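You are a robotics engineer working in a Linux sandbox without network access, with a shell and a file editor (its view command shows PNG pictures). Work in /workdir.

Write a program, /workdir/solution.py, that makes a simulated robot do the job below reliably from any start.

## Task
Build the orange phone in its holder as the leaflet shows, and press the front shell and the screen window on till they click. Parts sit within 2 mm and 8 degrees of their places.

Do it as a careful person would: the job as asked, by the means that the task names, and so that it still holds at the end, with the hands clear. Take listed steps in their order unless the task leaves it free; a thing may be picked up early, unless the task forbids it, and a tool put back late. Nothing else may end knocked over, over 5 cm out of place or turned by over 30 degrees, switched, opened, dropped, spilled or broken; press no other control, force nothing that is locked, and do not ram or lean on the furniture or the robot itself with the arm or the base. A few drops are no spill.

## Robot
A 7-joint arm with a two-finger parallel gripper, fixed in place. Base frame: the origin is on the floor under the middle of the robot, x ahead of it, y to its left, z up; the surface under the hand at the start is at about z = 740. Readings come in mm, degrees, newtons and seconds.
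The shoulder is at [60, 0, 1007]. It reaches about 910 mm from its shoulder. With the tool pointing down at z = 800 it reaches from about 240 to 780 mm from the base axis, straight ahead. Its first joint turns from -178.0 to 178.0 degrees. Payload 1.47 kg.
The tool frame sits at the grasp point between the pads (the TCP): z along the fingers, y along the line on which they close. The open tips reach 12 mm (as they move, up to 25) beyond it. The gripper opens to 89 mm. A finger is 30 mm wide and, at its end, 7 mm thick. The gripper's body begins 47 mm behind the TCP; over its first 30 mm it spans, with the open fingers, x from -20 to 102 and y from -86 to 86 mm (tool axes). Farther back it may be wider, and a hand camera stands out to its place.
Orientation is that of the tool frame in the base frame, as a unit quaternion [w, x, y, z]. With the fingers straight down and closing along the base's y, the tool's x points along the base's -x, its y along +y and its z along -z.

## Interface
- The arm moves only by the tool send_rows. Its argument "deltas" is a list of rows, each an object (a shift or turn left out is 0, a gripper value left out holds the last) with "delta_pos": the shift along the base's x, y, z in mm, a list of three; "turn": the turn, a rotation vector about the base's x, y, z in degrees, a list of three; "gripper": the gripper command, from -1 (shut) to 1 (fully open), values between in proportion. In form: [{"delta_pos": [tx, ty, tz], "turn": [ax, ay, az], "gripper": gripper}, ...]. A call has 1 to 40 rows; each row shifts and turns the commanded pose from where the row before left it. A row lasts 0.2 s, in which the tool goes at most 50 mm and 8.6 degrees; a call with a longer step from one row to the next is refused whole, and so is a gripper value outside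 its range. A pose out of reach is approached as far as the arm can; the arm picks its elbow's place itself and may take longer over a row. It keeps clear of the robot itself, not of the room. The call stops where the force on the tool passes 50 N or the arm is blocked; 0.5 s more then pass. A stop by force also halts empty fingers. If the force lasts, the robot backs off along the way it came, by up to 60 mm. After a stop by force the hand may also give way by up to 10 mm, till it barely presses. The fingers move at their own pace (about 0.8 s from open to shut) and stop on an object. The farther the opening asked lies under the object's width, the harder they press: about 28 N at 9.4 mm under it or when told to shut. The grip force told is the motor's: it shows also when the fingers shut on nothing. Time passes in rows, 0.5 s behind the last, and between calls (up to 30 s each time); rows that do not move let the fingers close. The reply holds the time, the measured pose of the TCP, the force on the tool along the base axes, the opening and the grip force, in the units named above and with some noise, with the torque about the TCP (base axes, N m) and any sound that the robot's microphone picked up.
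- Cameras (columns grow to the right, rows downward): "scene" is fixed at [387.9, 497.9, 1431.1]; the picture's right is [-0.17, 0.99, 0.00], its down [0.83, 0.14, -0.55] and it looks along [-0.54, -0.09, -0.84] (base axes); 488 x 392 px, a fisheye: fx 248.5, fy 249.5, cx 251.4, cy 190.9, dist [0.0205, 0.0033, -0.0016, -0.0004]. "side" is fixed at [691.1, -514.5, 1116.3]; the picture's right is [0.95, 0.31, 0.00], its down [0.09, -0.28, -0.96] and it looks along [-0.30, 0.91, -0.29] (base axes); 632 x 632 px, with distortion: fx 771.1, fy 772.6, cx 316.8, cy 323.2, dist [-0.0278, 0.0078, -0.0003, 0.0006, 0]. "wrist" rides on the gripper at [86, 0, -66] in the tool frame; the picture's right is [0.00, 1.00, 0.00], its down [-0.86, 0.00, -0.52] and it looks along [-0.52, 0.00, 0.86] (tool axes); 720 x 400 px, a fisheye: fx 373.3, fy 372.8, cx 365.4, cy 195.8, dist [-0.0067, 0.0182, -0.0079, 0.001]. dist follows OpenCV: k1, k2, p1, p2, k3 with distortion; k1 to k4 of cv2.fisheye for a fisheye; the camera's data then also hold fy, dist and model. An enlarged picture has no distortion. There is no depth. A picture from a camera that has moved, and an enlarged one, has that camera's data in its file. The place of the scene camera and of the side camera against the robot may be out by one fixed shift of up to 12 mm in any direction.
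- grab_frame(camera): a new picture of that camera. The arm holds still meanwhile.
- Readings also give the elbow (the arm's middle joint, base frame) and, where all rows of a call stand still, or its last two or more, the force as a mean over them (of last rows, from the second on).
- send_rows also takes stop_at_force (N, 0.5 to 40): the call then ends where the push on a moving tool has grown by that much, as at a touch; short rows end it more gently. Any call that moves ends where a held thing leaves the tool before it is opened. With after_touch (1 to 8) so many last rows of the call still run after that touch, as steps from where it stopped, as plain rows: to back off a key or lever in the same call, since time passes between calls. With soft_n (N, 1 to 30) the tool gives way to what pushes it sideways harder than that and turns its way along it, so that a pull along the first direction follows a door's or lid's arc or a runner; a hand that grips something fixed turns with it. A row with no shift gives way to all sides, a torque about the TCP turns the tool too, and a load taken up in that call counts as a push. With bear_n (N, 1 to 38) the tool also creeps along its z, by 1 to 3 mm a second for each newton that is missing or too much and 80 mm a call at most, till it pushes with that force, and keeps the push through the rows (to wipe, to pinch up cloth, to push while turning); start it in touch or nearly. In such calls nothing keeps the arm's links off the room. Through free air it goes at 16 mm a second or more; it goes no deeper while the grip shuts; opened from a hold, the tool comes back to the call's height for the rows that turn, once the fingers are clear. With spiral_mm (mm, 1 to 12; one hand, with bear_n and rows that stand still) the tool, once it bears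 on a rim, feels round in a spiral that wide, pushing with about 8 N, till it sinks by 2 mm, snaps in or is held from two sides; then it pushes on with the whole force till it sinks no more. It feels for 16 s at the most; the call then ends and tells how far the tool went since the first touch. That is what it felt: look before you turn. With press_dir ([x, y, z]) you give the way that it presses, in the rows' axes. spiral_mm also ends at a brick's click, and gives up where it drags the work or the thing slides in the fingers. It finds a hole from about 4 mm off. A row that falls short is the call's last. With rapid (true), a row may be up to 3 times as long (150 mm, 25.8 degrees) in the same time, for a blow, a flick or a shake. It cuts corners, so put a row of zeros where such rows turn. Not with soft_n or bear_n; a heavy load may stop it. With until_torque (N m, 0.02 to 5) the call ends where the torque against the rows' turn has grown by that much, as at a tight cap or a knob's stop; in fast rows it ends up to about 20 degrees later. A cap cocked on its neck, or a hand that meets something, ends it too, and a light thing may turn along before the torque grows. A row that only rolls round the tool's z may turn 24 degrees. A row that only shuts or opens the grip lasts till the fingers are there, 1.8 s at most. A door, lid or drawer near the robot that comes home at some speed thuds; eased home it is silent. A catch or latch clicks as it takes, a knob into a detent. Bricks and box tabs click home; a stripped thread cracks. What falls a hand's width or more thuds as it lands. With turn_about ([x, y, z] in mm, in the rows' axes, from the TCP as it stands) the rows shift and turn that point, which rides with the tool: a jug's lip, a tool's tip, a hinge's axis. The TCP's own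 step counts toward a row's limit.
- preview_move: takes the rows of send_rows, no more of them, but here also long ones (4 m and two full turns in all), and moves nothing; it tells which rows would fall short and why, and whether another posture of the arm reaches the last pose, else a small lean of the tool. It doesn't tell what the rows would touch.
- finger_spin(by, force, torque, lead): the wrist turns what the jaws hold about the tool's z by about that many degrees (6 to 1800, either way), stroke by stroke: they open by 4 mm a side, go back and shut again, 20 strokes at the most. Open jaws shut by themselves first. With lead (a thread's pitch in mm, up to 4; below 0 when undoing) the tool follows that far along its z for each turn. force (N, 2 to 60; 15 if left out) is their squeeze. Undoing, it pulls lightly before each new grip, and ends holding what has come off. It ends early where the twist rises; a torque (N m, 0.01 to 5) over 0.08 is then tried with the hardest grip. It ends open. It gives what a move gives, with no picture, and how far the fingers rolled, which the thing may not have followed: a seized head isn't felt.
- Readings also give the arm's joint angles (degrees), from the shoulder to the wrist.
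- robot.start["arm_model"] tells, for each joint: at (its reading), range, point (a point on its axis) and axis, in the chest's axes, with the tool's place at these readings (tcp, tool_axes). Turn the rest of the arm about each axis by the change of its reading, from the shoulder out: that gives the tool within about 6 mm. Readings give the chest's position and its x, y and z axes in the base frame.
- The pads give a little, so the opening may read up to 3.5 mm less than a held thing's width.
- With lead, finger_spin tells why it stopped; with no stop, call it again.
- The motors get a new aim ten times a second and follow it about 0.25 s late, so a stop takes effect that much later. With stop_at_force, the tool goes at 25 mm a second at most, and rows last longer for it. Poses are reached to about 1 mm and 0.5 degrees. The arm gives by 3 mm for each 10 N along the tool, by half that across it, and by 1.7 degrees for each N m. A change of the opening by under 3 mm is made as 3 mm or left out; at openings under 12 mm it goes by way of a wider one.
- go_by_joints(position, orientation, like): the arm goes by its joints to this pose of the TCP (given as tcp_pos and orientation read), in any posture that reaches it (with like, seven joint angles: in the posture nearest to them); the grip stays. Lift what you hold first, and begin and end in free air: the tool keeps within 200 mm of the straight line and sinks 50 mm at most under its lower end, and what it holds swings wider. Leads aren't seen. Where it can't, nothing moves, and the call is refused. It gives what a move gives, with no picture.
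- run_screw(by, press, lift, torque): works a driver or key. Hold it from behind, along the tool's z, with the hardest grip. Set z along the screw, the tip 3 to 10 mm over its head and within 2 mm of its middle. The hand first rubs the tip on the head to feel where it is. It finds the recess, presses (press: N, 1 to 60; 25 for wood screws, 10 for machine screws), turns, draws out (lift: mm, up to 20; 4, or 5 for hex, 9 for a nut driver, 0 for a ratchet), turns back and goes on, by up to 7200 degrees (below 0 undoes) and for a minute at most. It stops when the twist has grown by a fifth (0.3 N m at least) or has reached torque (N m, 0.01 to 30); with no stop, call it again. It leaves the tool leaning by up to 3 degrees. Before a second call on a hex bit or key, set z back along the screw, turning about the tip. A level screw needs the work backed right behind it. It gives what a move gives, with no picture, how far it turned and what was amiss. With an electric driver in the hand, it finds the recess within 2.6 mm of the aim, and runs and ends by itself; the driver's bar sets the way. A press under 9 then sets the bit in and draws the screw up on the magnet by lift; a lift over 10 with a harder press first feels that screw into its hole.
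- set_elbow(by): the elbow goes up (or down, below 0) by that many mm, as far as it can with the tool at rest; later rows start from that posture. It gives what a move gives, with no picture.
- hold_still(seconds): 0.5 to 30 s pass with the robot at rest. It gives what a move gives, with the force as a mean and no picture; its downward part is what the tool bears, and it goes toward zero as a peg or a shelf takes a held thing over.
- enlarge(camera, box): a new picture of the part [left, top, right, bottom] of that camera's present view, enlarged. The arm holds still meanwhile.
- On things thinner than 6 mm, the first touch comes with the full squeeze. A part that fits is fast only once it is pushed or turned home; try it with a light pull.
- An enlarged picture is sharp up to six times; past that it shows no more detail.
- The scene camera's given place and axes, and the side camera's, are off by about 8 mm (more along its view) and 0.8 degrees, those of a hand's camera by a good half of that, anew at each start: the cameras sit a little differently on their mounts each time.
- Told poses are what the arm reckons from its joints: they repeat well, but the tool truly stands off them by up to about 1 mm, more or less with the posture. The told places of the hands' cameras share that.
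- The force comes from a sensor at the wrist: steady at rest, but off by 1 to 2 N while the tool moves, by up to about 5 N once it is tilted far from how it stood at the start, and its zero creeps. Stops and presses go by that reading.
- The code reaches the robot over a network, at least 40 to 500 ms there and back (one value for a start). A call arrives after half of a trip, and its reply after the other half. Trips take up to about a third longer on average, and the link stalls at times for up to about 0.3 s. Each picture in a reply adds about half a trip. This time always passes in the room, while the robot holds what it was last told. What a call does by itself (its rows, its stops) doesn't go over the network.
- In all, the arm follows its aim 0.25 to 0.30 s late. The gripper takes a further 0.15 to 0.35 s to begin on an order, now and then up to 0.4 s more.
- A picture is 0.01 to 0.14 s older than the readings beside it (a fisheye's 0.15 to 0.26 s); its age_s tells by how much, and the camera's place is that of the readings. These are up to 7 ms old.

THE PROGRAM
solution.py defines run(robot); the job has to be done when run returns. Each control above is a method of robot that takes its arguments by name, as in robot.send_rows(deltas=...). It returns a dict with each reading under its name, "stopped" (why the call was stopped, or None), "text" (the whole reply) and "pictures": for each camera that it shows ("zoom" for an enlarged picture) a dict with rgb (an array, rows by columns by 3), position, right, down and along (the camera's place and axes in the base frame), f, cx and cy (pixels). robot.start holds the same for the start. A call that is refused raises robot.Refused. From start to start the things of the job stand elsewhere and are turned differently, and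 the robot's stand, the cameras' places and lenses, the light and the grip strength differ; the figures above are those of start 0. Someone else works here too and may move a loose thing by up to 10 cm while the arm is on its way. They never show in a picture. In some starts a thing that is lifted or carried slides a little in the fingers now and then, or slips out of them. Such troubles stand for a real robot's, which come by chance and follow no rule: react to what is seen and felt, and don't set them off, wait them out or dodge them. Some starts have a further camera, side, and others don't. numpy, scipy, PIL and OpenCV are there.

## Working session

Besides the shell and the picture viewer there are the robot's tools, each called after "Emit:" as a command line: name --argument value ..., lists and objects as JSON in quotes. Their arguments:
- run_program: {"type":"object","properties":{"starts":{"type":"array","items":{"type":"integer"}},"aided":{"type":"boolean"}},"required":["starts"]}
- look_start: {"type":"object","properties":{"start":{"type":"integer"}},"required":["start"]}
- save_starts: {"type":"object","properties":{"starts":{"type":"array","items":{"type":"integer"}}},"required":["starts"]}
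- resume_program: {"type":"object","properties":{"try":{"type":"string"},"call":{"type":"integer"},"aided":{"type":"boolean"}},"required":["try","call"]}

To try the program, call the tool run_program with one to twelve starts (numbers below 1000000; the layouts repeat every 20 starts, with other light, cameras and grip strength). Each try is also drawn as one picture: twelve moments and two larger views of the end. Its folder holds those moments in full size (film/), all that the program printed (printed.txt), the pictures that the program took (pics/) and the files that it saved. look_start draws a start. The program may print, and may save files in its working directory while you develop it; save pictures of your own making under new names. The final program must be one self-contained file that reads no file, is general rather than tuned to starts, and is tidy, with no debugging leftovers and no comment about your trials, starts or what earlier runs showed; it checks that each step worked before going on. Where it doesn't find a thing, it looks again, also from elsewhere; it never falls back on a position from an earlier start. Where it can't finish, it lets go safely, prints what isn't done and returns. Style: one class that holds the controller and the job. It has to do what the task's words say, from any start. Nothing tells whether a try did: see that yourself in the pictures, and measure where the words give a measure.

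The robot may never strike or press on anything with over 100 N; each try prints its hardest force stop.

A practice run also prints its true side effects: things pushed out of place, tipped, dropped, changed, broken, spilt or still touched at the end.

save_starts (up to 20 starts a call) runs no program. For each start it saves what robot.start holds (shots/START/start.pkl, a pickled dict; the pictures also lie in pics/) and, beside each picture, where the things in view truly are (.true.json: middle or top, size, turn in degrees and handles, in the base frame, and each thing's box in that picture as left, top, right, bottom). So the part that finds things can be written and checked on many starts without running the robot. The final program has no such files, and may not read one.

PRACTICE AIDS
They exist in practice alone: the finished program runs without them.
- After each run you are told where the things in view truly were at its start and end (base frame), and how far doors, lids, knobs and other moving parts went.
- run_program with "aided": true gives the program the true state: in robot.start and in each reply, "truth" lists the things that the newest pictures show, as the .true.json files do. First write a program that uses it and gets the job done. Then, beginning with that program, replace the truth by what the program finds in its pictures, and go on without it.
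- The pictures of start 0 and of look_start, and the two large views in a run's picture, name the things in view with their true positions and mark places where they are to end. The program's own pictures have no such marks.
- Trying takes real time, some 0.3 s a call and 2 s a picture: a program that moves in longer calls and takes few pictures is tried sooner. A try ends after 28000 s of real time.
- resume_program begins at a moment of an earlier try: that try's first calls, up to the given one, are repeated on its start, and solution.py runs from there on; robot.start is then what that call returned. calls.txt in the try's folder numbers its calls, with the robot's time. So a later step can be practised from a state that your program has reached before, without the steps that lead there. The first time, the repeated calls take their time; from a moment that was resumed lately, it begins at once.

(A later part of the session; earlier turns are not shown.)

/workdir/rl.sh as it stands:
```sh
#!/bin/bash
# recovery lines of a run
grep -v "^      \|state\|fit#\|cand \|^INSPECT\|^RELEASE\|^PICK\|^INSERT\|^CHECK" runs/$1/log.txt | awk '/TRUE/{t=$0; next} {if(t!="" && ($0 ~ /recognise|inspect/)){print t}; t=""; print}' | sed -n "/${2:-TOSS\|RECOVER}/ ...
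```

```bash
cd /workdir && sed -n 1,330p src/c_job.py
```

```text
    def candidates(self, name, views, turns):
        """Poses at which these overview pictures seem to show the part top up, as (score, pose), best first."""
        yaw, height = yaw_of(self.holder), MAT_TOP if name in UNPROPPED else POST_TOP
        spots = [(likeness - abs((yaw_of(guess) - yaw + 180) % 360 - 180) / 2000, guess, view)
                 for view in views for likeness, guess in spot(view, name, yaw + np.array(turns), height)
                 if self.may_be(name, guess)]
        scored = []
        for likeness, guess, view in sorted(spots, key=lambda item: -item[0])[:24]:
            where, found = fit(view, name, guess, freedom(name, 3, 0, 4), span=1.5, yaws=(-3, 0, 3))
            scored.append((likeness + found / 2, where))
        scored.sort(key=lambda item: -item[0])
        return [(score, where) for i, (score, where) in enumerate(scored)
                if all(distance(where, better) > 8 for _, better in scored[:i])]

    def may_be(self, name, where):
        """Whether the part can lie here: in front of the leaflet, and not where its twin is."""
        twins = [self.place(other) if other in self.fitted else self.loose.get(other)
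                 for other in STEPS if other != name and FACES[other] is FACES[name]]
        return ((inverse(self.holder) @ where)[1, 3] < LEAFLET_FOOT + 7
                and all(twin is None or distance(where, twin) > 5 for twin in twins))

    def take_stock(self):
        """Finds the parts on the mats, with a second round of pictures if need be. Returns whether the work can begin."""
        for places in (LOOKOUTS, SPARE_LOOKOUTS):
            self.overviews += self.survey(places)
            for name in [name for name in STEPS if name not in self.homes]:
                turns = (-5, 0, 5) if places is LOOKOUTS and name not in UNPROPPED else any_turn(name)
                for score, where in self.candidates(name, self.overviews, [0] if is_round(name) else turns)[:1]:
                    if score > .8:
                        self.homes[name] = self.loose[name] = where
            if len(self.homes) == len(STEPS):
                break
        return 'housing' in self.homes

    def inspect(self, name):
        """Measures a part from two places, if it lies as expected. Returns its pose and the last picture, or None."""
        if name not in self.loose:
            return None
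        where, eyes, points, top = self.loose[name], [], [], (0, 0, FACES[name][0]['height'])
        for aside, span in ((50, 8), (0, 4)):
            where = self.presented(name, where)
            grip = self.grip(name, where)
            if grip is None:
                return None
            beside = sorted((where @ grip @ pose((0, side, 0)) for side in {aside, -aside}),
                            key=lambda tool: distance(tool, self.holder))
            tools = [shifted(tool, (0, 0, lift)) for tool in beside for lift in (20, 35, 50)]
            if not any(self.travel(tool, opening=89) for tool in tools if self.reaches(tool)):
                return None
            view = self.photo(self.corners(name, where), 14)
            if is_small(name):
                where, found = fit(view, name, where, freedom(name, 5, 0, 5), view['fingers'], span, (-8, -4, 0, 4, 8))
            else:
                where, found = fit_loosely(view, name, where, view['fingers'], span, (-8, -4, 0, 4, 8))
            if found < .4:
                return None
            eyes.append(view['camera'][:3, 3])
            points.append(apply(where, top))
        off = crossing(eyes, points) - points[-1]
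        return (shifted(where, off / 2), view) if -5 < where[2, 3] + off[2] - self.loose[name][2, 3] < 4 else None

    def place(self, name):
        """Where the holder or a fitted part is."""
        return self.holder if name == 'holder' else self.seat(name) @ self.fitted[name]

    def seat(self, name):
        base, place, _ = STEPS[name]
        return self.place(base) @ pose(place)

    def built(self, without):
        """The holder and what is in it, as solids."""
        return [(self.place(name), blocks_of(name)) for name in ['holder', *self.fitted] if name != without]

    def solids(self, view, without):
        """What may hide a thing in the holder from the camera."""
        return view['fingers'] + self.built(without)

    def see_base(self, name, where):
        """Measures the holder and what the part goes on, with the part at `where`. Returns the picture, or None."""
        view = self.photo(self.corners(name, self.seat(name)), 70)
        base, part = STEPS[name][0], [(where, blocks_of(name))]
        holder, found = fit(view, 'holder', self.holder, freedom('holder', 2, 1, 1), self.solids(view, 'holder') + part, 2.5)
        if found < .5:
            return None
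        self.holder = holder
        if name not in PLAY:
            seen, found = fit(view, MARKS.get(base, base), self.place(base), freedom(base, 1, 0, .5),
                              self.solids(view, base) + part, 1)
            if found > (.7 if base in MARKS else .5):
                self.note(base, seen)
        return view

    def note(self, name, where):
        """Records where a fitted part sits, within the play that it has."""
        offset, (shift, turn) = inverse(self.seat(name)) @ where, PLAY.get(name, (2, 8))
        self.fitted[name] = pose((*offset[:2, 3].clip(-shift, shift), 0), (0, 0, yaw_of(offset).clip(-turn, turn)))
        self.loose.pop(name, None)

    def see_held(self, name):
        """Measures how the part sits in the fingers."""
        view = self.photo(self.corners(name, self.tool() @ self.held))
        where, found = fit(view, name, view['tool'] @ self.held, freedom(name, 3, 0, 3 * (not is_small(name))), view['fingers'], 4)
        if not is_small(name):
            slid, found_slid = fit(view, name, where, freedom(name, 5, 5, 5, 8), view['fingers'], 2)
            change = inverse(where) @ slid
            if found_slid > found + .12 and (abs(change[2, 3]) > 2.5 or abs(turn_of(change)).max() > 3):
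                where, found = slid, found_slid
        held = inverse(view['tool']) @ where
        if found > .3 and abs(held[1, 3]) < 1.5:
            self.held = held

    # Fitting a part

    def reaches(self, tool, opening=89):
        """Whether the arm can take up a pose with the hand clear of what stands round the work."""
        tips = [(x, side * (opening / 2 + 7), finger_reach(opening)) for x in (-15, 15) for side in (-1, 1)]
        for points, margin in ((HAND, 13), (tips, 4)):
            x, y, height = (apply(inverse(self.holder) @ tool, points) + (0, 0, HOLDER_TOP - TABLE)).T
            if ((y > LEAFLET_FOOT - margin + LEAFLET_SLOPE * height) | (x < MATS_END) & (height < CLUTTER_HEIGHT)).any():
                return False
        return self.posture(tool) is not None

    def grip(self, name, where):
        """The tool's pose against the part, such that the arm reaches both the part and its seat."""
        yaws, leans, low, top, width = GRIPS[name]
        for yaw in yaws:
            for lean in leans:
                # The middle of the patch that the pads press on should lie at the middle of the part.
                slope = np.tan(np.radians(lean))
                back = .7 if is_round(name) else (top - low) * (1 / slope - slope) / 3 if lean else 0
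                grip = tip_at(apply(pose(turn=(0, 0, yaw)), (0, -back, low)), yaw, lean, width)
                if all(self.reaches(place @ grip, width + 10) for place in (where, shifted(where, (0, 0, 20)), self.seat(name))):
                    return grip
        return None

    def presented(self, name, where):
        """A round part can be taken from any side; this turns its pose till the arm reaches it."""
        poses = (where @ pose(turn=(0, 0, turn)) for turn in TURNS if is_round(name))
        return next((turned for turned in poses if self.grip(name, turned) is not None), where)

    def holds(self):
        return self.held is not None and -2.5 < self.reply['opening'] - self.width < 1.5

    def clear_height(self):
        """A height at which a part passes over everything on the mats and in the holder."""
        tops = [self.place(name)[2, 3] + max(block[5] for block in blocks_of(name)) for name in self.fitted]
        return max([POST_TOP + 9, *tops]) + 5

    def lift(self, height):
        self.move((shifted(self.aim, (0, 0, 3)), 1.5), (shifted(self.aim, (0, 0, max(5, height))), 6), settle=4)

    def pick(self, name, where, view):
        """Feels for the ground beside the part, which tells its height, then takes it. Returns whether it holds it."""
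        grip, (_, _, low, _, width) = self.grip(name, where), GRIPS[name]
        if grip is None:
            return False
        self.move((shifted(where @ grip, (0, 0, 16)), 8), opening=max(width + 10, 18), settle=3)
        self.move((shifted(where @ grip, (0, 0, 9)), 4))
        touched, ground = self.touch(low + 22, fast=8), self.fingertip_height()
        gap = where[2, 3] - ground
        if touched and where[2, 2] > .999 and -2.5 < gap < 10:
            lower = gap - (POST_TOP - MAT_TOP) * (gap > 3.5)
            where, _ = fit(view, name, shifted(where, (0, 0, -lower)), freedom(name, 3, 0, 3), view['fingers'], 2)
        goal = where @ grip
        blocked = ground + .3 - where[2, 3] - low
        if touched and blocked > 1.5 + 2 * (low < 0):
            return False
        self.land(shifted(goal, (0, 0, max(0, blocked) * touched)))
        self.move(opening=max(0, width - 10))
        # The closing fingers centre the part and square it up.
        off = inverse(self.tool()) @ goal
        self.held, self.width = pose(off[:3, 3] * (1, 0, 1), turn_of(off) * (0, 1, 0)) @ inverse(grip), width
        if self.holds():
            self.lift(self.clear_height() - where[2, 3])
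        return self.holds()

    def insert(self, name):
        """Carries the part to its seat and sets it down till it goes in. Returns whether it got there."""
        _, place, entry = STEPS[name]
        depth, tip = entry - place[2], TIPPED.get(name, 0)
        dip = SIZES[name][1] / 2 * np.sin(np.radians(abs(tip)))
        down = depth - .8 if depth < 3.2 else 2.5 if name in CLICKING else 1.2

        def above(height, offset=(0, 0)):
            return self.seat(name) @ pose((*offset, height + dip), (tip, 0, 0)) @ inverse(self.held)

        def miss():
            return (inverse(self.seat(name)) @ self.tool() @ self.held)[:3, 3] - (0, 0, dip)

        del self.loose[name]
        self.see_held(name)
        over = above(self.clear_height() - self.seat(name)[2, 3])
        if not self.holds() or not self.carry(over) or not self.holds():
            return False
        self.see_held(name)
        self.see_base(name, self.tool() @ self.held)
        self.move((above(depth + 4), 4), settle=1)
        levels = []
        for attempt in range(12):
            offset = .12 * max(0, attempt - 2) ** .8 * np.array([np.cos(2.4 * attempt), np.sin(2.4 * attempt)])
            for again in range(5):
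                self.move((above(depth + 3, offset), 3), (above(depth + 1.5, offset), .5), settle=1)
                if not self.holds():
                    return False
                if abs(miss()[:2] - offset).max() < .3 + .05 * again:
                    break
            self.touch(1.5 + (1.5 if is_small(name) or name == 'cell' else depth + 1.5))
            if (not is_small(name) or name == 'call keys') and name != 'window' and miss()[2] > down - .5:
                self.rub(np.zeros(3), 1.8)
            levels.append(miss()[2])
            sunk, aside = depth - levels[-1], abs(miss()[:2]).max()
            if name == 'window':
                done = aside < .25 + .02 * attempt
            elif name in PLAY:
                done = levels[-1] < down and aside < .55 + .1 * attempt or attempt > 2 and aside < .3
            else:
                done = (sunk > .8 or sunk > .25 and aside < .45 or max(levels) - levels[-1] > 1.2 and aside < .6
                        or attempt > (4 if is_small(name) else 1) and aside < .25)
            if done or attempt == 11:
                break
            self.move((shifted(self.aim, (0, 0, max(3, sunk + 2))), 1.5), settle=3)
            if not self.holds():
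                break
            self.see_held(name)
            self.see_base(name, self.tool() @ self.held)
        for _ in range(4 * (name in WIDE)):
            sunk = self.place('housing')[2, 3] + 6.3 - self.fingertip_height()
            if sunk < 0:
                break
            self.move((shifted(self.aim, (0, 0, self.tool()[2, 3] - self.aim[2, 3] + sunk + .3)), .7), settle=2)
        return True

    def set_down(self):
        """Lowers what the hand holds till two touches agree that it rests on something."""
        for _ in range(4):
            height = self.fingertip_height() - TABLE
            self.touch(height + 6, fast=max(0, height - 22))
            if self.fingertip_height() - TABLE > height - 1.5:
                break

    def release(self, room=4):
        """Opens the fingers a little if they hold something, and rises."""
        if self.holds():
            sprung = self.tool()[2, 3] - self.aim[2, 3]
            if sprung > .8:
                self.move((shifted(self.aim, (0, 0, sprung - .4)), 1))
        if self.held is not None and self.reply['opening'] > 1:
            self.move(opening=max(self.reply['opening'] + 1.5 + room, 13))
        self.held = None
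        self.move((shifted(self.aim, (0, 0, 4)), 2), (shifted(self.aim, (0, 0, 18)), 7))

    def press(self):
        """Pushes down harder and harder, giving way sideways, till just past the click or to a limit of force."""
        zero = self.force() * (1, 1, 0)
        for _ in range(18):
            push, last = self.force() - zero, self.clicked
            spare = (30 if last else 42) - np.linalg.norm(self.force())
            step = (*np.clip(.3 * push[:2], -1.5, 1.5), -min(2.5, spare / 4))
            if spare < 2 or not self.move((shifted(self.aim, step), .6)) or last:
                break

    def feel(self, tip, point):
        """Comes down on a point from just above it. Returns how far above it the fingertips met something."""
        self.move((tip, 3), settle=1)
        return self.fingertip_height() - point[2] if self.touch(self.fingertip_height() - point[2] + 4) else -np.inf

    def rub(self, toward, push=1.):
        """With a fingertip on a part, drags it by a shift and then round in a small circle, so that it drops in."""
        start = shifted(self.aim, (0, 0, -push))
        angles = np.linspace(0, 3 * np.pi, 13)
        ring = [toward + .8 * np.array([np.cos(angle), np.sin(angle), 0]) for angle in angles]
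        self.move(*[(shifted(start, shift), .7) for shift in (0 * toward, toward, *ring, toward)])

    def see_seated(self, view, name):
        """Fits a part at its seat. Returns its pose and the share of its outline that was found."""
        return fit(view, MARKS.get(name, name), self.seat(name), freedom(name, 3, 0, 5), self.solids(view, name), 3, (-4, 0, 4))

    def check(self, name):
        """Looks at the part in its seat and feels whether it is down; rubs it in or presses it home as needed."""
        point, flat = FEEL_AT.get(name, (0, 0, SIZES[name][2])), name in FELT_FLAT
        looks = [tip_at(point, 0, lean, -2) for lean in (30, 25, 20, 10, 0)]
        look = next((tip for tip in looks if self.reaches(self.seat(name) @ tip)), looks[-1])
        tip = looks[-1] if flat else look
        for attempt in range(6 if name in CLICKING else 4):
            self.travel(shifted(self.seat(name) @ look, (0, 0, 14)), opening=89)
            view = self.see_base(name, self.seat(name))
            if view is None:
                return False
            if is_small(name):
                view = self.photo(self.corners(name, self.seat(name)), 14)
            where, found = self.see_seated(view, name)
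            if found < .4:
                if name not in CLICKING:
                    return False
                where = self.seat(name)
            self.loose[name], aside = where, abs(inverse(self.seat(name)) @ where)[:2, 3].max()
            self.move((shifted(self.seat(name) @ tip, (0, 0, 12)), 4), opening=0, settle=5)
            over = shifted(self.seat(name) @ tip, (0, 0, 7 if name in ('board', 'shell') else 4))
            top = apply(self.seat(name), point) + (0, 0, self.felt_bias * flat)
            proud = self.feel(over, top)
            there = proud > -1.6
            if name in CLICKING and there and proud < 2.4 and not self.clicked:
                self.press()
                proud = self.feel(over, top)
            if name in CLICKING:
                sits = there and (self.clicked and proud < 1.8 or attempt > 2 and proud < .5 and aside < 1)
            else:
                sits = there and proud < (.85 if flat else .75) and aside < 1.3
            if sits:
                self.note(name, where)
                # The parts that are felt with the fingers upright serve as each other's gauge.
                self.felt_bias += proud * (flat and name not in CLICKING)
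            elif there:
                self.rub(self.seat(name)[:3, 3] - where[:3, 3])
            self.move((shifted(self.tool(), (0, 0, 16)), 4))
            if sits or not there:
                return sits
        return False

    # Getting a stray part back

    def note_way(self, start, end):
        """Takes a picture of the stretch that a part is about to be carried over, to find it by if it falls."""
        self.before = self.survey([apply(inverse(self.holder), (start[:3, 3] + end[:3, 3]) / 2)[:2]])

    def relief(self, name, points):
        """The height of whatever, apart from the part itself, stands under these points."""
        heights = np.full(len(points), TABLE)
        levels = [np.c_[points[:, :2], np.full(len(points), level)] for level in (TABLE, MAT_TOP)]
```

```bash
cd /workdir && sed -n 331,650p src/c_job.py
```

```text
        for view in self.overviews + self.before:
            pixels = project(view, levels)
            heights[(in_picture(view, pixels, 0) & is_mat(sample(view['image'], pixels))).all(0)] = MAT_TOP
        solids = self.built(name) + [(where, blocks_of(other)) for other, where in self.loose.items() if other != name]
        for other, home in self.homes.items():
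            width, length, _ = SIZES[other]
            solids.append((home, [(0, 0, width + 8, length + 8, 0, MAT_TOP - home[2, 3]), (0, 0, .8 * width, .8 * length, 0, 0)]))
        for where, blocks in solids:
            local = apply(inverse(where), points)[:, :2]
            for x, y, width, length, _, top in blocks:
                under = (abs(local - (x, y)) < (width / 2 + .3, length / 2 + .3)).all(1)
                heights[under] = np.maximum(heights[under], where[2, 3] + top)
        return heights

    def resting(self, name, where, eye):
        """Slides a pose along the line of sight from an eye to where the part would rest on what is there."""
        top = apply(where, (0, 0, SIZES[name][2]))
        for height in np.arange(HOLDER_TOP + 22, TABLE - 1, -1):
            point = ground_point(eye, top - eye, height + SIZES[name][2])
            if height <= self.relief(name, point[None])[0]:
                break
        return shifted(where, point - top)

    def examine(self, name, guess, span):
        """Looks at a stray part from above and from beside that. Returns its look and its pose, or None."""
        if not self.may_be(name, guess) or not self.look_down(guess[:3, 3], 170 if is_small(name) else 200):
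            return None
        view = self.photo(self.corners(name, guess), 45)
        score, look, where = recognise(view, name, guess, view['fingers'], span)
        if score < (.5 if is_small(name) else .56) or not self.may_be(name, where):
            return None
        top, found = (0, 0, FACES[look][0]['height']), 0
        eyes, points = [view['camera'][:3, 3]], [apply(where, top)]
        tools = [shifted(self.aim, side * self.aim[:3, 1]) for side in (45, -45)]
        if any(self.travel(tool) for tool in tools if self.reaches(tool)):
            view = self.photo(self.corners(name, where), 45)
            other, found = fit(view, look, where, freedom(look, 5, 0, 2), view['fingers'], 3)
            if found > .5:
                where = shifted(where, crossing([*eyes, view['camera'][:3, 3]], [*points, apply(other, top)]) - points[0])
        on_post = any(distance(where, home) < 4 for home in self.homes.values())
        if on_post and look[1] != 'top' and (min(score, found) < .6 or apply(where, top)[2] < POST_TOP + 1.5):
            return None
        under = underside(look, where)
        if name == 'window' and (under[:, 2] < self.relief(name, under) - 3).mean() > .2:
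            return None
        gap = where[2, 3] - self.relief(name, where[None, :3, 3])[0]
        if (abs(gap) < 9 if is_small(name) else -4.5 < gap < 2.5) and where[2, 2] > .996:
            where = pose(where[:3, 3] - (0, 0, gap), (0, 0, yaw_of(where)))
        return look, where

    def taken(self, name, where):
        """Whether another part is known to lie at this place."""
        others = {**self.loose, **{other: self.place(other) for other in self.fitted if other not in PLAY}}
        return any((2 * abs(inverse(place) @ where)[:2, 3] < SIZES[other][:2]).all()
                   for other, place in others.items() if other != name)

    def leads(self, name):
        """Guesses at where a stray part is, each with its uncertainty: from its last place, then from new pictures."""
        if name in self.loose:
            yield from [(self.loose[name], span) for span in ((8, 18) if is_small(name) else (8,))]
        home = self.homes.get(name, self.holder)
        for before in self.before + sorted(self.overviews, key=lambda view: distance(view['camera'], home)):
            if not self.travel(before['tool'], opening=89):
                continue
            view = self.wide_photo()
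            eye, height = view['camera'][:3, 3], SIZES[name][2]
            changes = [pose(point - (0, 0, height), (0, 0, yaw_of(self.holder)))
                       for point in arrivals(before, view, name) if before['fitted'] == view['fitted']
                       or (abs(apply(inverse(self.holder), point)[:2]) > (32, 71)).any()]
            for guess in [guess for guess in changes if self.may_be(name, guess)][:4 if is_small(name) else 2]:
                yield self.resting(name, guess, eye), 3.5
            for score, guess in self.candidates(name, [view], any_turn(name))[:2]:
                if score > .8 and not self.taken(name, guess) or score > .6 and not is_small(name):
                    yield self.resting(name, guess, eye), 3.5

    def bench(self, name):
        """Where a stray part is laid down: a large one where it lay at first, a small one where the housing lay."""
        if is_small(name):
            return self.homes['housing'] @ pose((0, -35, 0))
        return self.homes.get(name, self.homes['housing'])

    def on_bench(self, name, where):
        return distance(where, self.bench(name)) < 25

    def map_round(self, name, where):
        """Charts the relief round a stray part."""
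        ticks = np.arange(0, 440, CHART_GRAIN)
        corner = where[:2, 3] - 220
        self.chart = corner, np.array([self.relief(name, np.add([(x, y, 0) for y in ticks], (*corner, 0))) for x in ticks])

    def charted(self, points):
        corner, heights = self.chart
        return heights[tuple(np.rint((points[:, :2] - corner) / CHART_GRAIN).astype(int).clip(0, len(heights) - 1).T)]

    def fingers_clear(self, tool, *openings):
        """How far the fingers would have to rise from this pose to be clear of what stands round a stray part."""
        fingers = apply(tool, np.concatenate([finger_points(opening) for opening in openings]))
        return max(0, (self.charted(fingers) + .3 - fingers[:, 2]).max())

    def free_grips(self, look, where, bite, rolls=False):
        """Ways to take a stray part by at least `bite` mm, as (tool pose against it, width, roll), best first."""
        across, along, top = SIZES[look]
        top = GRIPS[look[0]][3] if look[1] == 'top' else top
        low, options = min(.5, top - 3.5), []
        # The hand may stand more upright than a tilted part; it then bites by the part's lower edge.
        ways = product((20, 32, 45, 10), range(0, 360, 15), (0,) if is_small(look) else (0, -.36, .36),
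                       (0,) if where[2, 2] > .995 else (0, .5, .8))
        for lean, yaw, end, upright in [(ROLL_LEAN, 0, 0, 0), *ways] if rolls else ways:
            sine, cosine = abs(np.sin(np.radians(yaw))), abs(np.cos(np.radians(yaw)))
            width = across if is_round(look) else across * cosine + along * sine
            slant = width - (across if is_round(look) or cosine > sine else along)
            if width < 70 and slant < 8:
                pinch = where @ pose(turn=(0, 0, yaw)) @ pose((0, end * (along if cosine > sine else across), 0))
                cant = upright * np.arcsin(pinch[2, 0])
                tool = pinch @ pose(turn=(0, np.degrees(cant), 0)) @ tip_at((0, 0, low - width / 2 * abs(np.sin(cant))), 0, lean, width)
                rise = self.fingers_clear(tool, width + 1, width + 8)
                if top - low - rise > bite:
                    cost = (2 * max(0, low + rise + FIRM_BITE - top) + .3 * max(1.5, rise) + min(abs(slant), 2)
                            + 3 * abs(end) + 5 * abs(cant) - 5 * (lean == ROLL_LEAN))
                    options.append((round(cost, 1), shifted(tool, (0, 0, rise)), width, lean))
        for _, tool, width, lean in sorted(options, key=lambda option: option[0]):
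            if self.reaches(tool, width + 8) and self.reaches(shifted(tool, (0, 0, 30)), width + 8):
                past_tipping = np.clip(1.2 * np.degrees(np.arctan2(along, top)), 65, 88)
                yield inverse(where) @ tool, width, past_tipping * (lean == ROLL_LEAN)

    def settled(self, look, where):
        """The pose in which a part comes to rest from this one, and how much of it has run into something."""
        under = underside(look, where)
        ground = self.charted(under)
        bumps = ground > under[:, 2] + 1.8
        plane = np.c_[np.ones(len(under)), under[:, :2] - where[:2, 3]]
        height, *slope = linprog((1, 0, 0), -plane, -np.where(bumps, TABLE, ground), bounds=[(0, None), (-.6, .6), (-.6, .6)]).x
        tilt = np.degrees(np.arctan((slope[1], -slope[0], 0))) * (not is_small(look))
        return pose((*where[:2, 3], height), tilt) @ pose(turn=(0, 0, yaw_of(where))), bumps.sum()

    def slides(self, look, where):
        """Ways along the ground to where a stray part can be taken, each a list of poses, best first."""
        corners = self.corners(look, inverse(self.holder) @ where)
        forward = corners[:, 1].max() + SIZES['holder'][1] / 2 + 5
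        if not is_small(look) and corners[:, 2].min() < TABLE + 3 - HOLDER_TOP and forward > 3:
            # Wedged between the holder and a mat, a large part has to go to the open table in front.
            yield [shifted(where, self.holder[:3, :2] @ shift)
                   for shift in ((0, 0), (0, -forward), (-corners[:, 0].mean() / 2, -forward))]
        start, leaning = self.settled(look, where if is_small(look) else shifted(where, (0, 0, 1.5)))
        rear = max(LEAFLET_FOOT - max(SIZES[look]) / 2 - 5, (inverse(self.holder) @ start)[1, 3] + 1)
        ways, seen = [((0, 0), [start])], {(0, 0)}
        for cell, way in islice(ways, 700):
            if len(way) > 2 and all(any(self.free_grips(look, place, FIRM_BITE)) for place in way[:-3:-1]):
                yield way
                continue
            for step in ((0, -1), (1, 0), (-1, 0), (0, 1)):
                beside = tuple(np.add(cell, step))
                if beside not in seen:
                    place, bumps = self.settled(look, shifted(way[-1], 4 * self.holder[:3, :2] @ step))
                    drop = (start if is_small(look) else way[-1])[2, 3] - place[2, 3]
                    if (bumps <= leaning and drop < 2.5 and place[2, 3] < start[2, 3] + 3
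                            and MATS_FRONT < (inverse(self.holder) @ place)[1, 3] < rear):
                        seen.add(beside)
                        ways.append((beside, [*way, place]))

    def drag(self, look, where, skip):
        """Slides a stray part under a fingertip to where it can be taken. Returns whether it found a way to."""
        top = (0, 0, SIZES[look][2])
        tips = [tip_at(apply(where, top), yaw_of(self.holder) + turn, lean, -2) for lean in (30, 45, 58, 15) for turn in TURNS]
        ways = list(islice(self.slides(look, where), 3))
        for way in ways[skip:] + ways[:skip]:
            shifts = [apply(place, top) - apply(way[0], top) for place in way]
            for tip in tips:
                tools = [shifted(tip, shift) for shift in shifts]
                if (not any(self.fingers_clear(tool, -2) for tool in tools)
                        and all(self.reaches(tool, 0) for tool in (tip, tools[-1]))
                        and self.travel(shifted(tip, (0, 0, 9)), opening=0)):
                    if self.touch(14, fast=4):
                        start = self.aim
                        self.move(*[(shifted(start, shift), 2.1) for shift in shifts], settle=2, bear_n=4, press_dir=[0, 0, -1])
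                        self.aim, self.loose[look[0]] = self.tool(), way[-1]
                    self.release()
                    return True
        return False

    def can_roll(self, where):
        return all(self.reaches(where @ tip_at((0, 0, height), yaw, ROLL_LEAN, 20), 28) for yaw in (-12, 12) for height in (0, 30))

    def laying(self, look, grip, roll):
        """The tool's pose for laying a stray part on the bench, turned so that it can be taken again, or None."""
        name, tools = look[0], []
        for turn in TURNS:
            where = self.bench(name) @ pose(turn=(0, 0, turn))
            tool = where @ pose((0, 0, 3), (-roll, 0, 0)) @ grip
            if self.reaches(tool) and self.reaches(shifted(tool, (0, 0, 30))):
                if self.grip(name, where) is not None if look[1] == 'top' else self.can_roll(where):
                    return tool
                tools.append(tool)
        return tools[0] if tools else None

    def rescue(self, look, where, skip):
        """Takes a stray part to the bench, or rolls it over if it lies there already. Returns whether it found a way to.

        `skip` counts the tries that didn't get it away; sliding and gripping then take turns, each time in another way.
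        """
        name, top = look[0], SIZES[look][2]
        self.loose[name] = where
        self.note_way(where, self.bench(name))
        self.map_round(name, where)
        rolls = look[1] != 'top' and self.on_bench(name, where)
        if rolls and is_round(look):
            where = next(filter(self.can_roll, (where @ pose(turn=(0, 0, turn)) for turn in TURNS)), where)
        options = [(grip, width, goal) for grip, width, roll in islice(self.free_grips(look, where, .5, rolls), 5)
                   for goal in [self.laying(look, grip, roll)] if goal is not None]
        drags = skip % 2 == 0 if skip else not any(self.free_grips(look, where, FIRM_BITE))
        if (drags or not options) and self.drag(look, where, skip // 2):
            return True
        for grip, width, goal in (options[skip // 2:] + options[:skip // 2])[:3]:
            if not all(self.travel(shifted(where @ grip, (0, 0, height)), opening=max(width + 7, 14)) for height in (45, top + 8)):
                continue
            self.touch(top + 10.5, fast=5)
            if self.fingertip_height() > self.corners(look, where)[:, 2].max() - .5:
                continue
            # The fingers grow a little longer as they close.
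            lowest = self.tool()[2, 3] + .4 + max(0, finger_reach(width) - finger_reach(width + 7))
            self.land(shifted(where @ grip, (0, 0, lowest - (where @ grip)[2, 3])))
            self.move(opening=max(0, width - 14))
            self.held, self.width = inverse(self.tool()) @ where, self.reply['opening'] + 1
            if max(1.5, width - 7) < self.reply['opening'] < width + 4:
                self.lift(self.clear_height() + 15 - where[2, 3])
                self.carry(shifted(goal, (0, 0, self.clear_height() + 12 - self.bench(name)[2, 3])))
                del self.loose[name]
                if self.holds():
                    self.set_down()
                    laid = self.tool() @ self.held
                    self.loose[name] = pose((*laid[:2, 3], self.bench(name)[2, 3]), (0, 0, yaw_of(laid)))
            self.release()
            break
        return bool(options)

    def sightings(self, name):
        return filter(None, (self.examine(name, guess, span) for guess, span in self.leads(name)))

    def recover(self, name):
        """Finds a part that isn't where it should be, and seats it or lays it out afresh. Returns whether it did."""
        checked, moves, stuck, last, sightings = False, 0, 0, None, self.sightings(name)
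        for _ in range(10):
            sight = next(sightings, None)
            if sight is None:
                return False
            look, where = sight
            if look[1] == 'top':
                offset = inverse(self.seat(name)) @ where
                if not checked and abs(offset[:3, 3]).max() < 3.5 and abs(yaw_of(offset)) < 12:
                    checked, sightings = True, self.sightings(name)
                    if self.check(name):
                        return True
                    continue
                where = self.presented(name, where)
                if moves and self.on_bench(name, where) and self.grip(name, where) is not None:
                    self.loose[name] = pose((*where[:2, 3], self.bench(name)[2, 3]), (0, 0, yaw_of(where)))
                    return True
            near = 2 if self.on_bench(name, where) else 25
            stuck = stuck + 1 if last is not None and last[0] == look and distance(where, last[1]) < near else 0
            if stuck < 6 and self.rescue(look, where, stuck):
                moves, last, sightings = moves + 1, sight, self.sightings(name)
        return False

    # The job

    def review(self, cover):
        """Looks over the parts that are about to be covered. Returns whether all still sit."""
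        if cover not in COVERED or not self.look_down(self.holder[:3, 3], 200):
            return True
        view = self.photo(self.corners('housing', self.place('housing')))
        for name in [name for name in self.fitted if STEPS[name][0] == COVERED[cover] and name not in PLAY]:
            where, found = self.see_seated(view, name)
            if (found < .4 or distance(where, self.seat(name)) > 1.6) and not self.check(name):
                del self.fitted[name]
                self.recover(name)
                return False
        return True

    def assemble(self, name):
        """One try at bringing a part to its seat. Returns whether the part is seated or at hand for another try."""
        self.clicked = False
        self.note_way(self.loose.get(name, self.holder), self.seat(name))
        sight = self.inspect(name)
        if sight is not None:
            arrived = self.pick(name, *sight) and self.insert(name)
            if self.holds() and not arrived:
                self.set_down()
            self.release(2 if name in WIDE else 4)
            if arrived and self.check(name):
                return True
        return self.recover(name) or self.recover(name)

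    def build(self):
        """Does the job and says what is left undone."""
        try:
            if self.find_holder() and (self.calibrate() or self.calibrate()) and self.take_stock():
                self.finish()
        except self.robot.Refused as refusal:
            print('The robot refused a call:', refusal)
        if self.holds():
            self.set_down()
            self.release()
        self.move((shifted(self.aim, (0, 0, 90)), 15), settle=3)
        if len(self.fitted) < len(STEPS):
            print('Not fitted:', ', '.join(name for name in STEPS if name not in self.fitted))

    def finish(self):
        tries = dict.fromkeys(STEPS, 0)
        while len(self.fitted) < len(STEPS):
            name = next(name for name in STEPS if name not in self.fitted)
            tries[name] += 1
            if tries[name] > ATTEMPTS or self.review(name) and not self.assemble(name):
                break
```

```bash
cd /workdir && cat src/z_dev.py; cat src/mk.sh src/mkf.sh; sed -n 296,320p runs/032_start1115/log.txt | cut -c1-260
```

```text
import pickle,os,sys,time,re
np.set_printoptions(precision=2,suppress=True,linewidth=200)
_fit=fit; _n=[0]; _B=[None]; _Q=[0]
def V(a): return '['+' '.join('%.2f'%x for x in a)+']'
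def HP(M): R=inverse(_B[0].holder)@M; return V(R[:3,3])+V(turn_of(R))
def fit(view,name,guess,slack,solids=(),span=0.,yaws=(0,)):
    M,f=_fit(view,name,guess,slack,solids,span,yaws)
    if _Q[0]: return M,f
    _n[0]+=1; D=inverse(guess)@M; H=_B[0].holder; R=M if H is None else inverse(H)@M
    print('   fit#%d %s f=%.2f d=%s %s at %s %s'%(_n[0],name if isinstance(name,str) else '/'.join(name),f,V(D[:3,3]),V(turn_of(D)),V(R[:3,3]),V(turn_of(R))))
    if 'id' not in view:
        view['id']=_n[0]; cv2.imwrite('img%04d.jpg'%_n[0],view['image'].astype(np.uint8)[:,:,::-1],[1,97])
    pickle.dump(dict(view={k:v for k,v in view.items() if k!='image'},name=name,guess=guess,slack=slack,solids=solids,span=span,yaws=yaws,M=M,f=f),open('fit%04d.pkl'%_n[0],'wb'))
    return M,f
_arr=arrivals
def arrivals(before,after,name):
    r=_arr(before,after,name); b=_B[0]; print('   arrivals#%d'%b.robot.n,[V(apply(inverse(b.holder),p)[:2]) for p in r[:5]])
    pickle.dump([before,after],open('survey_%d.pkl'%b.robot.n,'wb')); return r
_rec=recognise
def recognise(*a):
    r=_rec(*a); print('   recognise %.2f %s %s'%(r[0],r[1][1],HP(r[2]))); return r
NM={'phone cell':'cell','vibrator motor':'motor','rear camera':'camera','torch diode':'left diode','aerial strip':'aerial','mouthpiece capsule':'mouthpiece','main board':'board','phone screen':'screen','call key strip':'call keys','rear housing':'housing'}
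class Spy:
    def __init__(s,r): s.r=r; s.Refused=r.Refused; s.start=r.start; s.n=0
    def __getattr__(s,k):
        def f(**kw):
            try: r=getattr(s.r,k)(**kw)
            except s.r.Refused as e: print('   REFUSED',k,e); raise
            s.n+=1
            if r.get('truth') is not None and _B[0].cur:
                b=_B[0]; T=r['truth']; T=T['things'] if isinstance(T,dict) else T
                T=sorted(T,key=lambda t:np.linalg.norm(np.subtract(t['centre'],b.reply['tcp_pos'])))
                for t in T:
                    if NM.get(t['name'],t['name'])==b.cur.replace('right diode','left diode') and k=='enlarge':
                        print('   TRUE',V(apply(inverse(b.holder),t['centre'])),'yaw %.0f'%((t['yaw']-yaw_of(b.holder)+180)%360-180),'tilt',t.get('tilt'),t['foot_top_z']); break
            if 'tcp_pos' in r and k!='enlarge':
                known={'stopped','text','clock','tcp_pos','orientation','contact_force','torque','opening','grip_force','joint angles','elbow','pictures','chest position','chest axes','truth','stops so far'}
                ex={a:str(b)[:90] for a,b in r.items() if a not in known and not a.startswith(('mean','joints allow','stopped in row'))}
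                st=re.sub(r'stopped in row (\d+): the force on the tool changed by as much.*',r'T\1',r['stopped'] or '')[:330]
                print('      %d %s t=%.1f p=%s F=%s o=%s %s %s %s'%(s.n,k[:4],r['clock'],r['tcp_pos'],r['contact_force'],r['opening'],np.round(r['joint angles']).astype(int).tolist() if k!='send_rows' or len(kw['deltas'])>9 and 'stop_at_force' not in kw else '',st,ex or ''))
            return r
        return f
def toss(b,name):
    g=b.rng; a=apply(inverse(b.holder),(b.tool()@b.held)[:3,3]); t=g.uniform(0,1); t=1 if g.uniform()<.15 else t
    if name=='board' and GAP: t=g.uniform(.62,.9)
    p=a*(1-t)+apply(inverse(b.holder),b.seat(name)[:3,3])*t+(*g.uniform(-1,1,2)*(25 if is_small(name) else 12),0); p[1]=np.clip(p[1],-140,85 if is_small(name) else 45); p[2]=0
    for i in range(30):
        lean=g.choice([-30,-20,0,25,55]) if is_small(name) else np.degrees(np.arcsin(abs(b.held[0,2])))+g.uniform(-8,8)
        T=attitude(yaw_of(b.aim)-90+g.uniform(-1,1)*(50 if is_small(name) else 12),lean); T=shifted(T,apply(b.holder,p)-(T@b.held)[:3,3]); T[2,3]+=b.clear_height()-750+max(4,30*np.sin(np.radians(-lean)))
        if b.reaches(T): break
    print('TOSS',name,V(p),lean); del b.loose[name]
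    b.move((shifted(b.aim,(0,0,15)),8),*b.route(shifted(b.aim,(0,0,15)),T,12),settle=2); b.move(opening=b.width+8); b.summary.append('toss'); return False
def wrap(b,k):
    o=getattr(b,k)
    def f(*a,**kw):
        if k=='rub' and b.held is None: print('   RUB',V(a[0]))
        if k in('assemble','pick','inspect','insert','check','recover'): print('%s %s'%(k.upper(),a[0]))
        if k=='release': print('RELEASE',b.cur)
        if k=='rescue': print('RESCUE',a[0],HP(a[1]),a[2]); b.n_res+=1
        if k=='examine': print('EXAMINE',HP(a[1]),a[2])
        if k=='review' and a[0] in COVERED: print('REVIEW')
        if k=='assemble':
            if b.cur!=a[0]: b.n_ins=b.n_pick=b.n_res=0; b.t0=time.time()
            b.cur=a[0]
        if k in('assemble','check','recover'): save(b)
        if k=='candidates': _Q[0]=1
        if k=='pick': b.n_pick+=1
        if k=='insert' and a[0] in b.tosses: b.tosses.remove(a[0]); return toss(b,a[0])
        r=o(*a,**kw)
        if k=='free_grips' and a[2]<1: r=list(islice(r,5))
        _Q[0]=0
        if k=='rub' and b.held is not None: D=inverse(b.seat(b.cur))@b.tool()@b.held; print('   touch Wiggle part-seat %s %s'%(V(D[:3,3]),V(turn_of(D))))
        if k=='touch':
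            extra='tip %.2f'%(b.fingertip_height()-b.holder[2,3])
            if b.held is not None:
                D=inverse(b.seat(b.cur))@b.tool()@b.held; extra='part-seat %s %s'%(V(D[:3,3]),V(turn_of(D))); b.n_ins+=1
            elif b.cur: extra+=' proud %.2f'%(b.fingertip_height()-apply(b.seat(b.cur),FEEL_AT.get(b.cur,(0,0,SIZES[b.cur][2])))[2]-b.felt_bias*(b.cur in FELT_FLAT))
            print('   touch',r,extra)
        elif k=='candidates': print('   cand',a[0],[('%.2f'%s,V((inverse(b.holder)@w)[:2,3]),round(yaw_of(inverse(b.holder)@w))) for s,w in r[:3]])
        elif k=='inspect': print('   inspect',None if r is None else HP(r[0]))
        elif k=='examine': print('   examine',None if r is None else (r[0][1],HP(r[1])))
        elif k=='drag': print('   drag',r,HP(b.loose[a[0][0]])); b.summary+=['drag']*r
        elif k=='free_grips' and a[2]<1: print('   grips',[(round(yaw_of(g)-90),round(np.degrees(np.arccos(-g[2,2]))),round(_),'%.1f'%apply(g,(-15,0,finger_reach(w)))[2]) for g,w,_ in r[:6]])
        elif k=='pick':
            x=''
            if b.held is not None: x='low %.2f lean %.0f dz 0'%(apply(inverse(b.held),[(x,0,finger_reach(b.reply['opening'])) for x in(-15,15)])[:,2].min(),np.degrees(np.arcsin(b.held[0,2]))*1)
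            print('   pick',r,x)
        elif k=='assemble':
            ok=a[0] in b.fitted
            print('=> %s %s off %s picks %d touches %d t=%.0f real %.0f'%(a[0],ok,V(b.fitted[a[0]][:2,3]) if ok else '',b.n_pick,b.n_ins,b.reply['clock'],time.time()-b.t0))
            if ok or not r: b.summary.append('%s%s:%d/%d%s'%('' if r else 'FAIL ',a[0][:7],b.n_pick,b.n_ins,'R%d'%b.n_res if b.n_res else ''))
        elif k=='calibrate': X=inverse(b.mount)@b.hand_eye; print('CAL',r,X[:3,3],turn_of(X),b.holder[:3,3])
        elif k=='take_stock': pickle.dump(b.overviews,open('survey_0.pkl','wb')); print('STOCK',len(b.homes),len(b.overviews))
        elif k in('insert','find_holder','check','press','recover'): print('  ',k,r)
        if k=='insert' and not r: b.summary.append('LOST')
        if k=='assemble' and not r and GOON and a[0] not in('housing','board','shell'): b.fitted[a[0]]=np.eye(4); return True
        return r
    setattr(b,k,f)
GOON=True; TOSS=None; GAP=False
def save(b):
    d={k:v for k,v in b.__dict__.items() if k!='robot' and not callable(v) and k not in('overviews','reply','lens','before')}
    d['reply']={k:v for k,v in b.reply.items() if k!='pictures'}
    pickle.dump(d,open('state_%d.pkl'%b.robot.n,'wb')); print('   state',b.robot.n)
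def run(robot):
    spy=Spy(robot)
    b=_B[0]=PhoneBuilder(spy); b.cur=None; b.summary=[]; b.rng=np.random.default_rng(int(robot.start['pictures']['wrist']['rgb'].sum()))
    b.tosses=list(TOSS(b.rng)) if TOSS else []
    for k in('assemble','pick','inspect','press','insert','release','check','touch','calibrate','find_holder','candidates','rub','recover','examine','rescue','review','free_grips','take_stock','drag'): wrap(b,k)
    so=sys.stdout; sys.stdout=open('log.txt','w',buffering=1)
    try: b.build()
    except Exception:
        import traceback; traceback.print_exc(file=sys.stdout); b.summary.append('CRASH '+traceback.format_exc()[-300:])
    finally:
        sys.stdout=so; print(' '.join(s for s in b.summary if not s.endswith((':1/1',':1/2'))),'| fitted',len(b.fitted))
def only(b):
    need=set(b.tosses)|{'housing'}|set(EXTRA)
    if need&{'earpiece','screen','number pad','call keys','shell','window'}: need.add('board')
    if 'window' in need: need.add('shell')
    for name in STEPS:
        for i in range(5):
            if name in need and name not in b.fitted and not b.assemble(name): return
EXTRA=[]
def short(): PhoneBuilder.finish=only
SMALL=[n for n in HOUSING_POCKETS if n!='cell']
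BIG=['cell','board','screen','number pad','call keys','earpiece','shell','window','housing']
#!/bin/bash
cd /workdir/src; { cat a_head.py b_core.py c_job.py z_dev.py; echo "$1"; } > ../solution.py; python -m py_compile ../solution.py
#!/bin/bash
cd /workdir/src; { cat a_head.py b_core.py c_job.py; printf '\n\ndef run(robot):\n    PhoneBuilder(robot).build()\n'; } > ../solution.py; python -m py_compile ../solution.py; wc ../solution.py
      167 send t=433.7 p=[431.8, 306.6, 771.8] F=[0.4, 0.0, -1.5] o=27.2   
      168 send t=435.3 p=[431.7, 306.8, 772.0] F=[0.1, 0.4, -1.6] o=19.6   
      169 send t=438.6 p=[432.0, 306.8, 809.4] F=[-0.6, 0.2, -2.2] o=19.6 [-33, 54, 58, 114, 13, 55, -118]  
      170 send t=445.6 p=[449.7, 306.7, 797.2] F=[0.3, 0.0, -0.4] o=19.6 [8, 88, 85, 46, 124, -95, -104]  
      171 send t=454.5 p=[450.0, 306.4, 775.4] F=[0.2, 0.4, 2.4] o=19.6   
      172 send t=456.1 p=[450.0, 306.4, 775.4] F=[-0.1, 0.3, 0.8] o=19.6  T4 
   touch True part-seat [-199.96 -17.25 9.33] [-77.07 50.34 -51.69]
      173 send t=458.1 p=[450.0, 306.4, 775.4] F=[0.0, 0.4, 0.4] o=19.6  T6 
   touch True part-seat [-199.96 -17.25 9.33] [-77.07 50.34 -51.69]
RELEASE ringer
      174 send t=459.5 p=[449.9, 306.4, 775.4] F=[0.2, 0.0, -0.1] o=24.8   
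      175 send t=461.2 p=[449.9, 306.4, 793.9] F=[0.1, 0.2, -0.9] o=24.8   
EXAMINE [-211.83 11.39 -4.00][-0.00 -0.00 -66.06] 8
      176 send t=462.2 p=[450.1, 306.3, 801.9] F=[0.3, 0.3, -0.5] o=24.8   
      177 send t=463.9 p=[449.7, 306.4, 881.9] F=[0.2, 0.7, -0.9] o=24.8   {'out of reach, approached as far as the arm can': 'row 3 (row 3: joint 5, 6 at its end (1 is at the shoulder); short by 19.0 mm and 0.0 degre'}
      178 go_b t=467.2 p=[544.5, 436.8, 892.8] F=[-2.8, -1.3, 0.0] o=25.2 [-7, 48, 61, 91, 141, -17, -25] the force on the tool passed its limit at 61 N (the readings are from after the stop); the commanded pose is now the measured one 
      179 send t=474.5 p=[403.9, 288.0, 813.7] F=[-0.5, 0.5, -0.2] o=88.8 [-24, 31, 78, 146, 74, -30, -83]  
   TRUE [-219.27 8.59 -1.00] yaw 29 tilt 180 [746.0, 752.0]
   fit#58 ringer/top f=0.08 d=[-0.38 -8.53 0.85] [-0.00 -0.00 -0.00] at [-219.78 8.27 -3.15] [-0.00 -0.00 -66.06]
   fit#59 ringer/back f=1.00 d=[-0.38 -8.52 -0.89] [0.00 -0.00 0.00] at [-219.76 8.28 -4.89] [-0.00 -0.00 -66.06]
   fit#60 ringer/side f=0.15 d=[2.79 0.19 0.01] [-0.00 -0.00 139.06] at [-210.52 8.92 -3.99] [-0.00 0.00 73.00]
   recognise 1.00 back [-219.76 8.28 -4.89][-0.00 -0.00 -66.06]
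      181 send t=478.4 p=[402.9, 287.9, 1009.0] F=[-0.4, 0.3, 0.0] o=88.8   
      182 go_b t=483.3 p=[402.6, 288.1, 1008.7] F=[-0.4, 0.2, -0.3] o=88.8 [-75, 50, 123, 142, -60, 49, 37]  
      183 send t=487.1 p=[434.5, 257.3, 813.8] F=[-0.4, 0.0, -0.2] o=88.8 [-56, 42, 77, 144, -103, 23, 59]  
```

```bash
cd /workdir && cat f.sh; ./f.sh 032_start1108 "TOSS cell" 1,70p "TRUE|fit#|state|touch" | cut -c1-200
```

```text
#!/bin/bash
./rl.sh $1 "$2" | grep -v "^EXAMINE\|^   touch False" | grep -v "${4:-recognise}" | sed 's/\[-\?0.0 -\?0.0 /[/; s/ proud.*//; s/^ *//' | cut -c1-110 | sed -n "$3"; echo
TOSS cell [63.1 45.0 0] 28.1756152681326
RECOVER cell
arrivals#101 ['[77.7 59]', '[-59.1 148]']
TRUE [62.1 43.5 -3] yaw -0 tilt 14 [740.0, 755.0]
recognise 0.9 top [63.6 43.5 -6][1.3 -12.0 -0]
examine ('top', '[63.5 43.5 -7][1.3 -12.0 -0]')
RESCUE ('cell', 'top') [63.5 43.5 -7][1.3 -12.0 -0] 0
grips [(-90, 20, 0, '2.6'), (90, 32, 0, '2.6'), (90, 45, 0, '2.6'), (-90, 10, 0, '2.6'), (-90, 32, 0, '2.6')]
touch True part-seat [101.8 105.3 -0] [-0.3 0.2 -60]
touch True part-seat [102.0 105.3 -0] [-0.3 0.2 -60]
TRUE [101.2 92.3 5] yaw -60 tilt 0 [753.0, 759.0]
recognise 1.0 top [101.7 91.9 2][-3.6 1.9 -60]
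examine ('top', '[101.7 91.7 2][-60]')
RESCUE ('cell', 'top') [101.7 91.7 2][-60] 0
grips [(90, 32, 0, '0.5'), (90, 45, 0, '0.5'), (0, 32, 0, '0.5'), (90, 32, 0, '0.5'), (90, 45, 0, '0.5')]
touch True part-seat [101.6 105.2 0] [-60]
touch True part-seat [101.7 105.1 0] [-60]
TRUE [100.2 92.4 5] yaw -61 tilt 0 [753.0, 759.0]
recognise 1.0 top [101.6 92.5 2][-3.5 1.7 -60]
examine ('top', '[101.6 92.1 2][-60]')
RESCUE ('cell', 'top') [101.6 92.1 2][-60] 1
grips [(90, 32, 0, '0.5'), (90, 45, 0, '0.5'), (0, 32, 0, '0.5'), (90, 32, 0, '0.5'), (90, 45, 0, '0.5')]
touch True part-seat [101.0 105.6 0] [-0.1 0.5 -60]
touch True part-seat [101.1 105.6 0] [-0.1 0.5 -60]
TRUE [100.2 92.4 5] yaw -61 tilt 0 [753.0, 759.0]
recognise 1.0 top [101.1 92.3 2][-3.4 1.8 -60]
examine ('top', '[101.1 92.2 2][-60]')
RESCUE ('cell', 'top') [101.1 92.2 2][-60] 2
grips [(90, 32, 0, '0.5'), (90, 45, 0, '0.5'), (0, 32, 0, '0.5'), (90, 32, 0, '0.5'), (90, 45, 0, '0.5')]
touch True tip 8.6
drag True [105.1 88.2 2][-60]
TRUE [104.2 87.3 5] yaw -61 tilt 0 [753.0, 759.0]
recognise 1.0 top [105.2 87.3 2][-3.7 1.8 -60]
examine ('top', '[105.2 87.1 2][-60]')
RESCUE ('cell', 'top') [105.2 87.1 2][-60] 0
grips [(90, 32, 0, '0.5'), (90, 45, 0, '0.5'), (-90, 10, 0, '0.5'), (0, 32, 0, '0.5'), (90, 32, 0, '0.5')]
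touch True part-seat [102.2 105.6 0] [-60]
touch True part-seat [102.2 105.8 0] [-60]
TRUE [100.2 92.4 5] yaw -60 tilt 0 [753.0, 759.0]
recognise 1.0 top [100.9 92.3 2][-3.6 1.8 -60]
examine ('top', '[100.9 92.1 2][-60]')
RESCUE ('cell', 'top') [100.9 92.1 2][-60] 0
grips [(90, 32, 0, '0.5'), (90, 45, 0, '0.5'), (0, 32, 0, '0.5'), (90, 32, 0, '0.5'), (90, 45, 0, '0.5')]
touch True part-seat [101.8 104.3 0] [0.1 -0.5 -60]
touch True part-seat [101.9 104.6 0] [0.1 -0.5 -60]
TRUE [100.2 91.4 5] yaw -61 tilt 0 [753.0, 759.0]
recognise 1.0 top [101.4 91.6 2][-3.7 1.9 -60]
examine ('top', '[101.4 91.3 2][-60]')
RESCUE ('cell', 'top') [101.4 91.3 2][-60] 1
grips [(90, 32, 0, '0.5'), (90, 45, 0, '0.5'), (-90, 10, 0, '0.5'), (0, 32, 0, '0.5'), (90, 32, 0, '0.5')]
touch True part-seat [102.0 104.7 0] [-0.2 -0.2 -60]
touch True part-seat [102.2 104.8 0] [-0.2 -0.2 -60]
TRUE [101.2 91.3 5] yaw -60 tilt 0 [753.0, 759.0]
recognise 1.0 top [101.7 91.7 2][-3.5 1.9 -60]
examine ('top', '[101.7 91.4 2][-60]')
RESCUE ('cell', 'top') [101.7 91.4 2][-60] 2
grips [(90, 32, 0, '0.5'), (90, 45, 0, '0.5'), (0, 32, 0, '0.5'), (90, 32, 0, '0.5'), (90, 45, 0, '0.5')]
touch True tip 8.7
drag True [105.7 87.4 2][-60]
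TRUE [104.2 88.3 5] yaw -60 tilt 0 [753.0, 759.0]
recognise 1.0 top [105.4 88.6 2][-3.7 1.8 -60]
examine ('top', '[105.4 88.3 2][-60]')
RESCUE ('cell', 'top') [105.4 88.3 2][-60] 0
grips [(90, 32, 0, '0.5'), (90, 45, 0, '0.5'), (-90, 10, 0, '0.5'), (0, 32, 0, '0.5'), (90, 32, 0, '0.5')]
touch True part-seat [101.3 104.8 0] [-60]
touch True part-seat [101.5 104.8 0] [-60]
TRUE [100.2 92.4 5] yaw -61 tilt 0 [753.0, 759.0]
recognise 1.0 top [101.6 92.0 2][-3.6 1.7 -60]
examine ('top', '[101.5 91.7 2][-60]')
RESCUE ('cell', 'top') [101.5 91.7 2][-60] 0
```

```bash
cd /workdir && grep -h "go_b" runs/029_*/log.txt runs/03[0-2]_*/log.txt | wc -l; grep -c "go_b" runs/029_*/log.txt runs/032_*/log.txt; grep -H "passed its limit" runs/02[5-9]_*/log.txt runs/03*/log.txt | cut -c1-200
```

```text
767
runs/029_start1060/log.txt:14
runs/029_start1061/log.txt:13
runs/029_start1062/log.txt:13
runs/029_start1063/log.txt:9
runs/029_start1064/log.txt:27
runs/029_start1065/log.txt:5
runs/029_start1066/log.txt:25
runs/029_start1067/log.txt:14
runs/029_start1068/log.txt:31
runs/029_start1069/log.txt:9
runs/029_start1070/log.txt:34
runs/029_start1071/log.txt:12
runs/032_start1107/log.txt:9
runs/032_start1108/log.txt:15
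runs/032_start1109/log.txt:8
runs/032_start1111/log.txt:11
runs/032_start1112/log.txt:8
runs/032_start1115/log.txt:23
runs/032_start1124/log.txt:10
runs/032_start1125/log.txt:22
runs/025_start96/log.txt:      531 send t=1099.2 p=[546.5, 364.4, 789.8] F=[0.2, 0.1, 0.3] o=19.6  stopped in row 4: the force on the tool passed its limit at 50 N (the readings are from after the sto
runs/032_start1115/log.txt:      178 go_b t=467.2 p=[544.5, 436.8, 892.8] F=[-2.8, -1.3, 0.0] o=25.2 [-7, 48, 61, 91, 141, -17, -25] the force on the tool passed its limit at 61 N (the readings are fr
```

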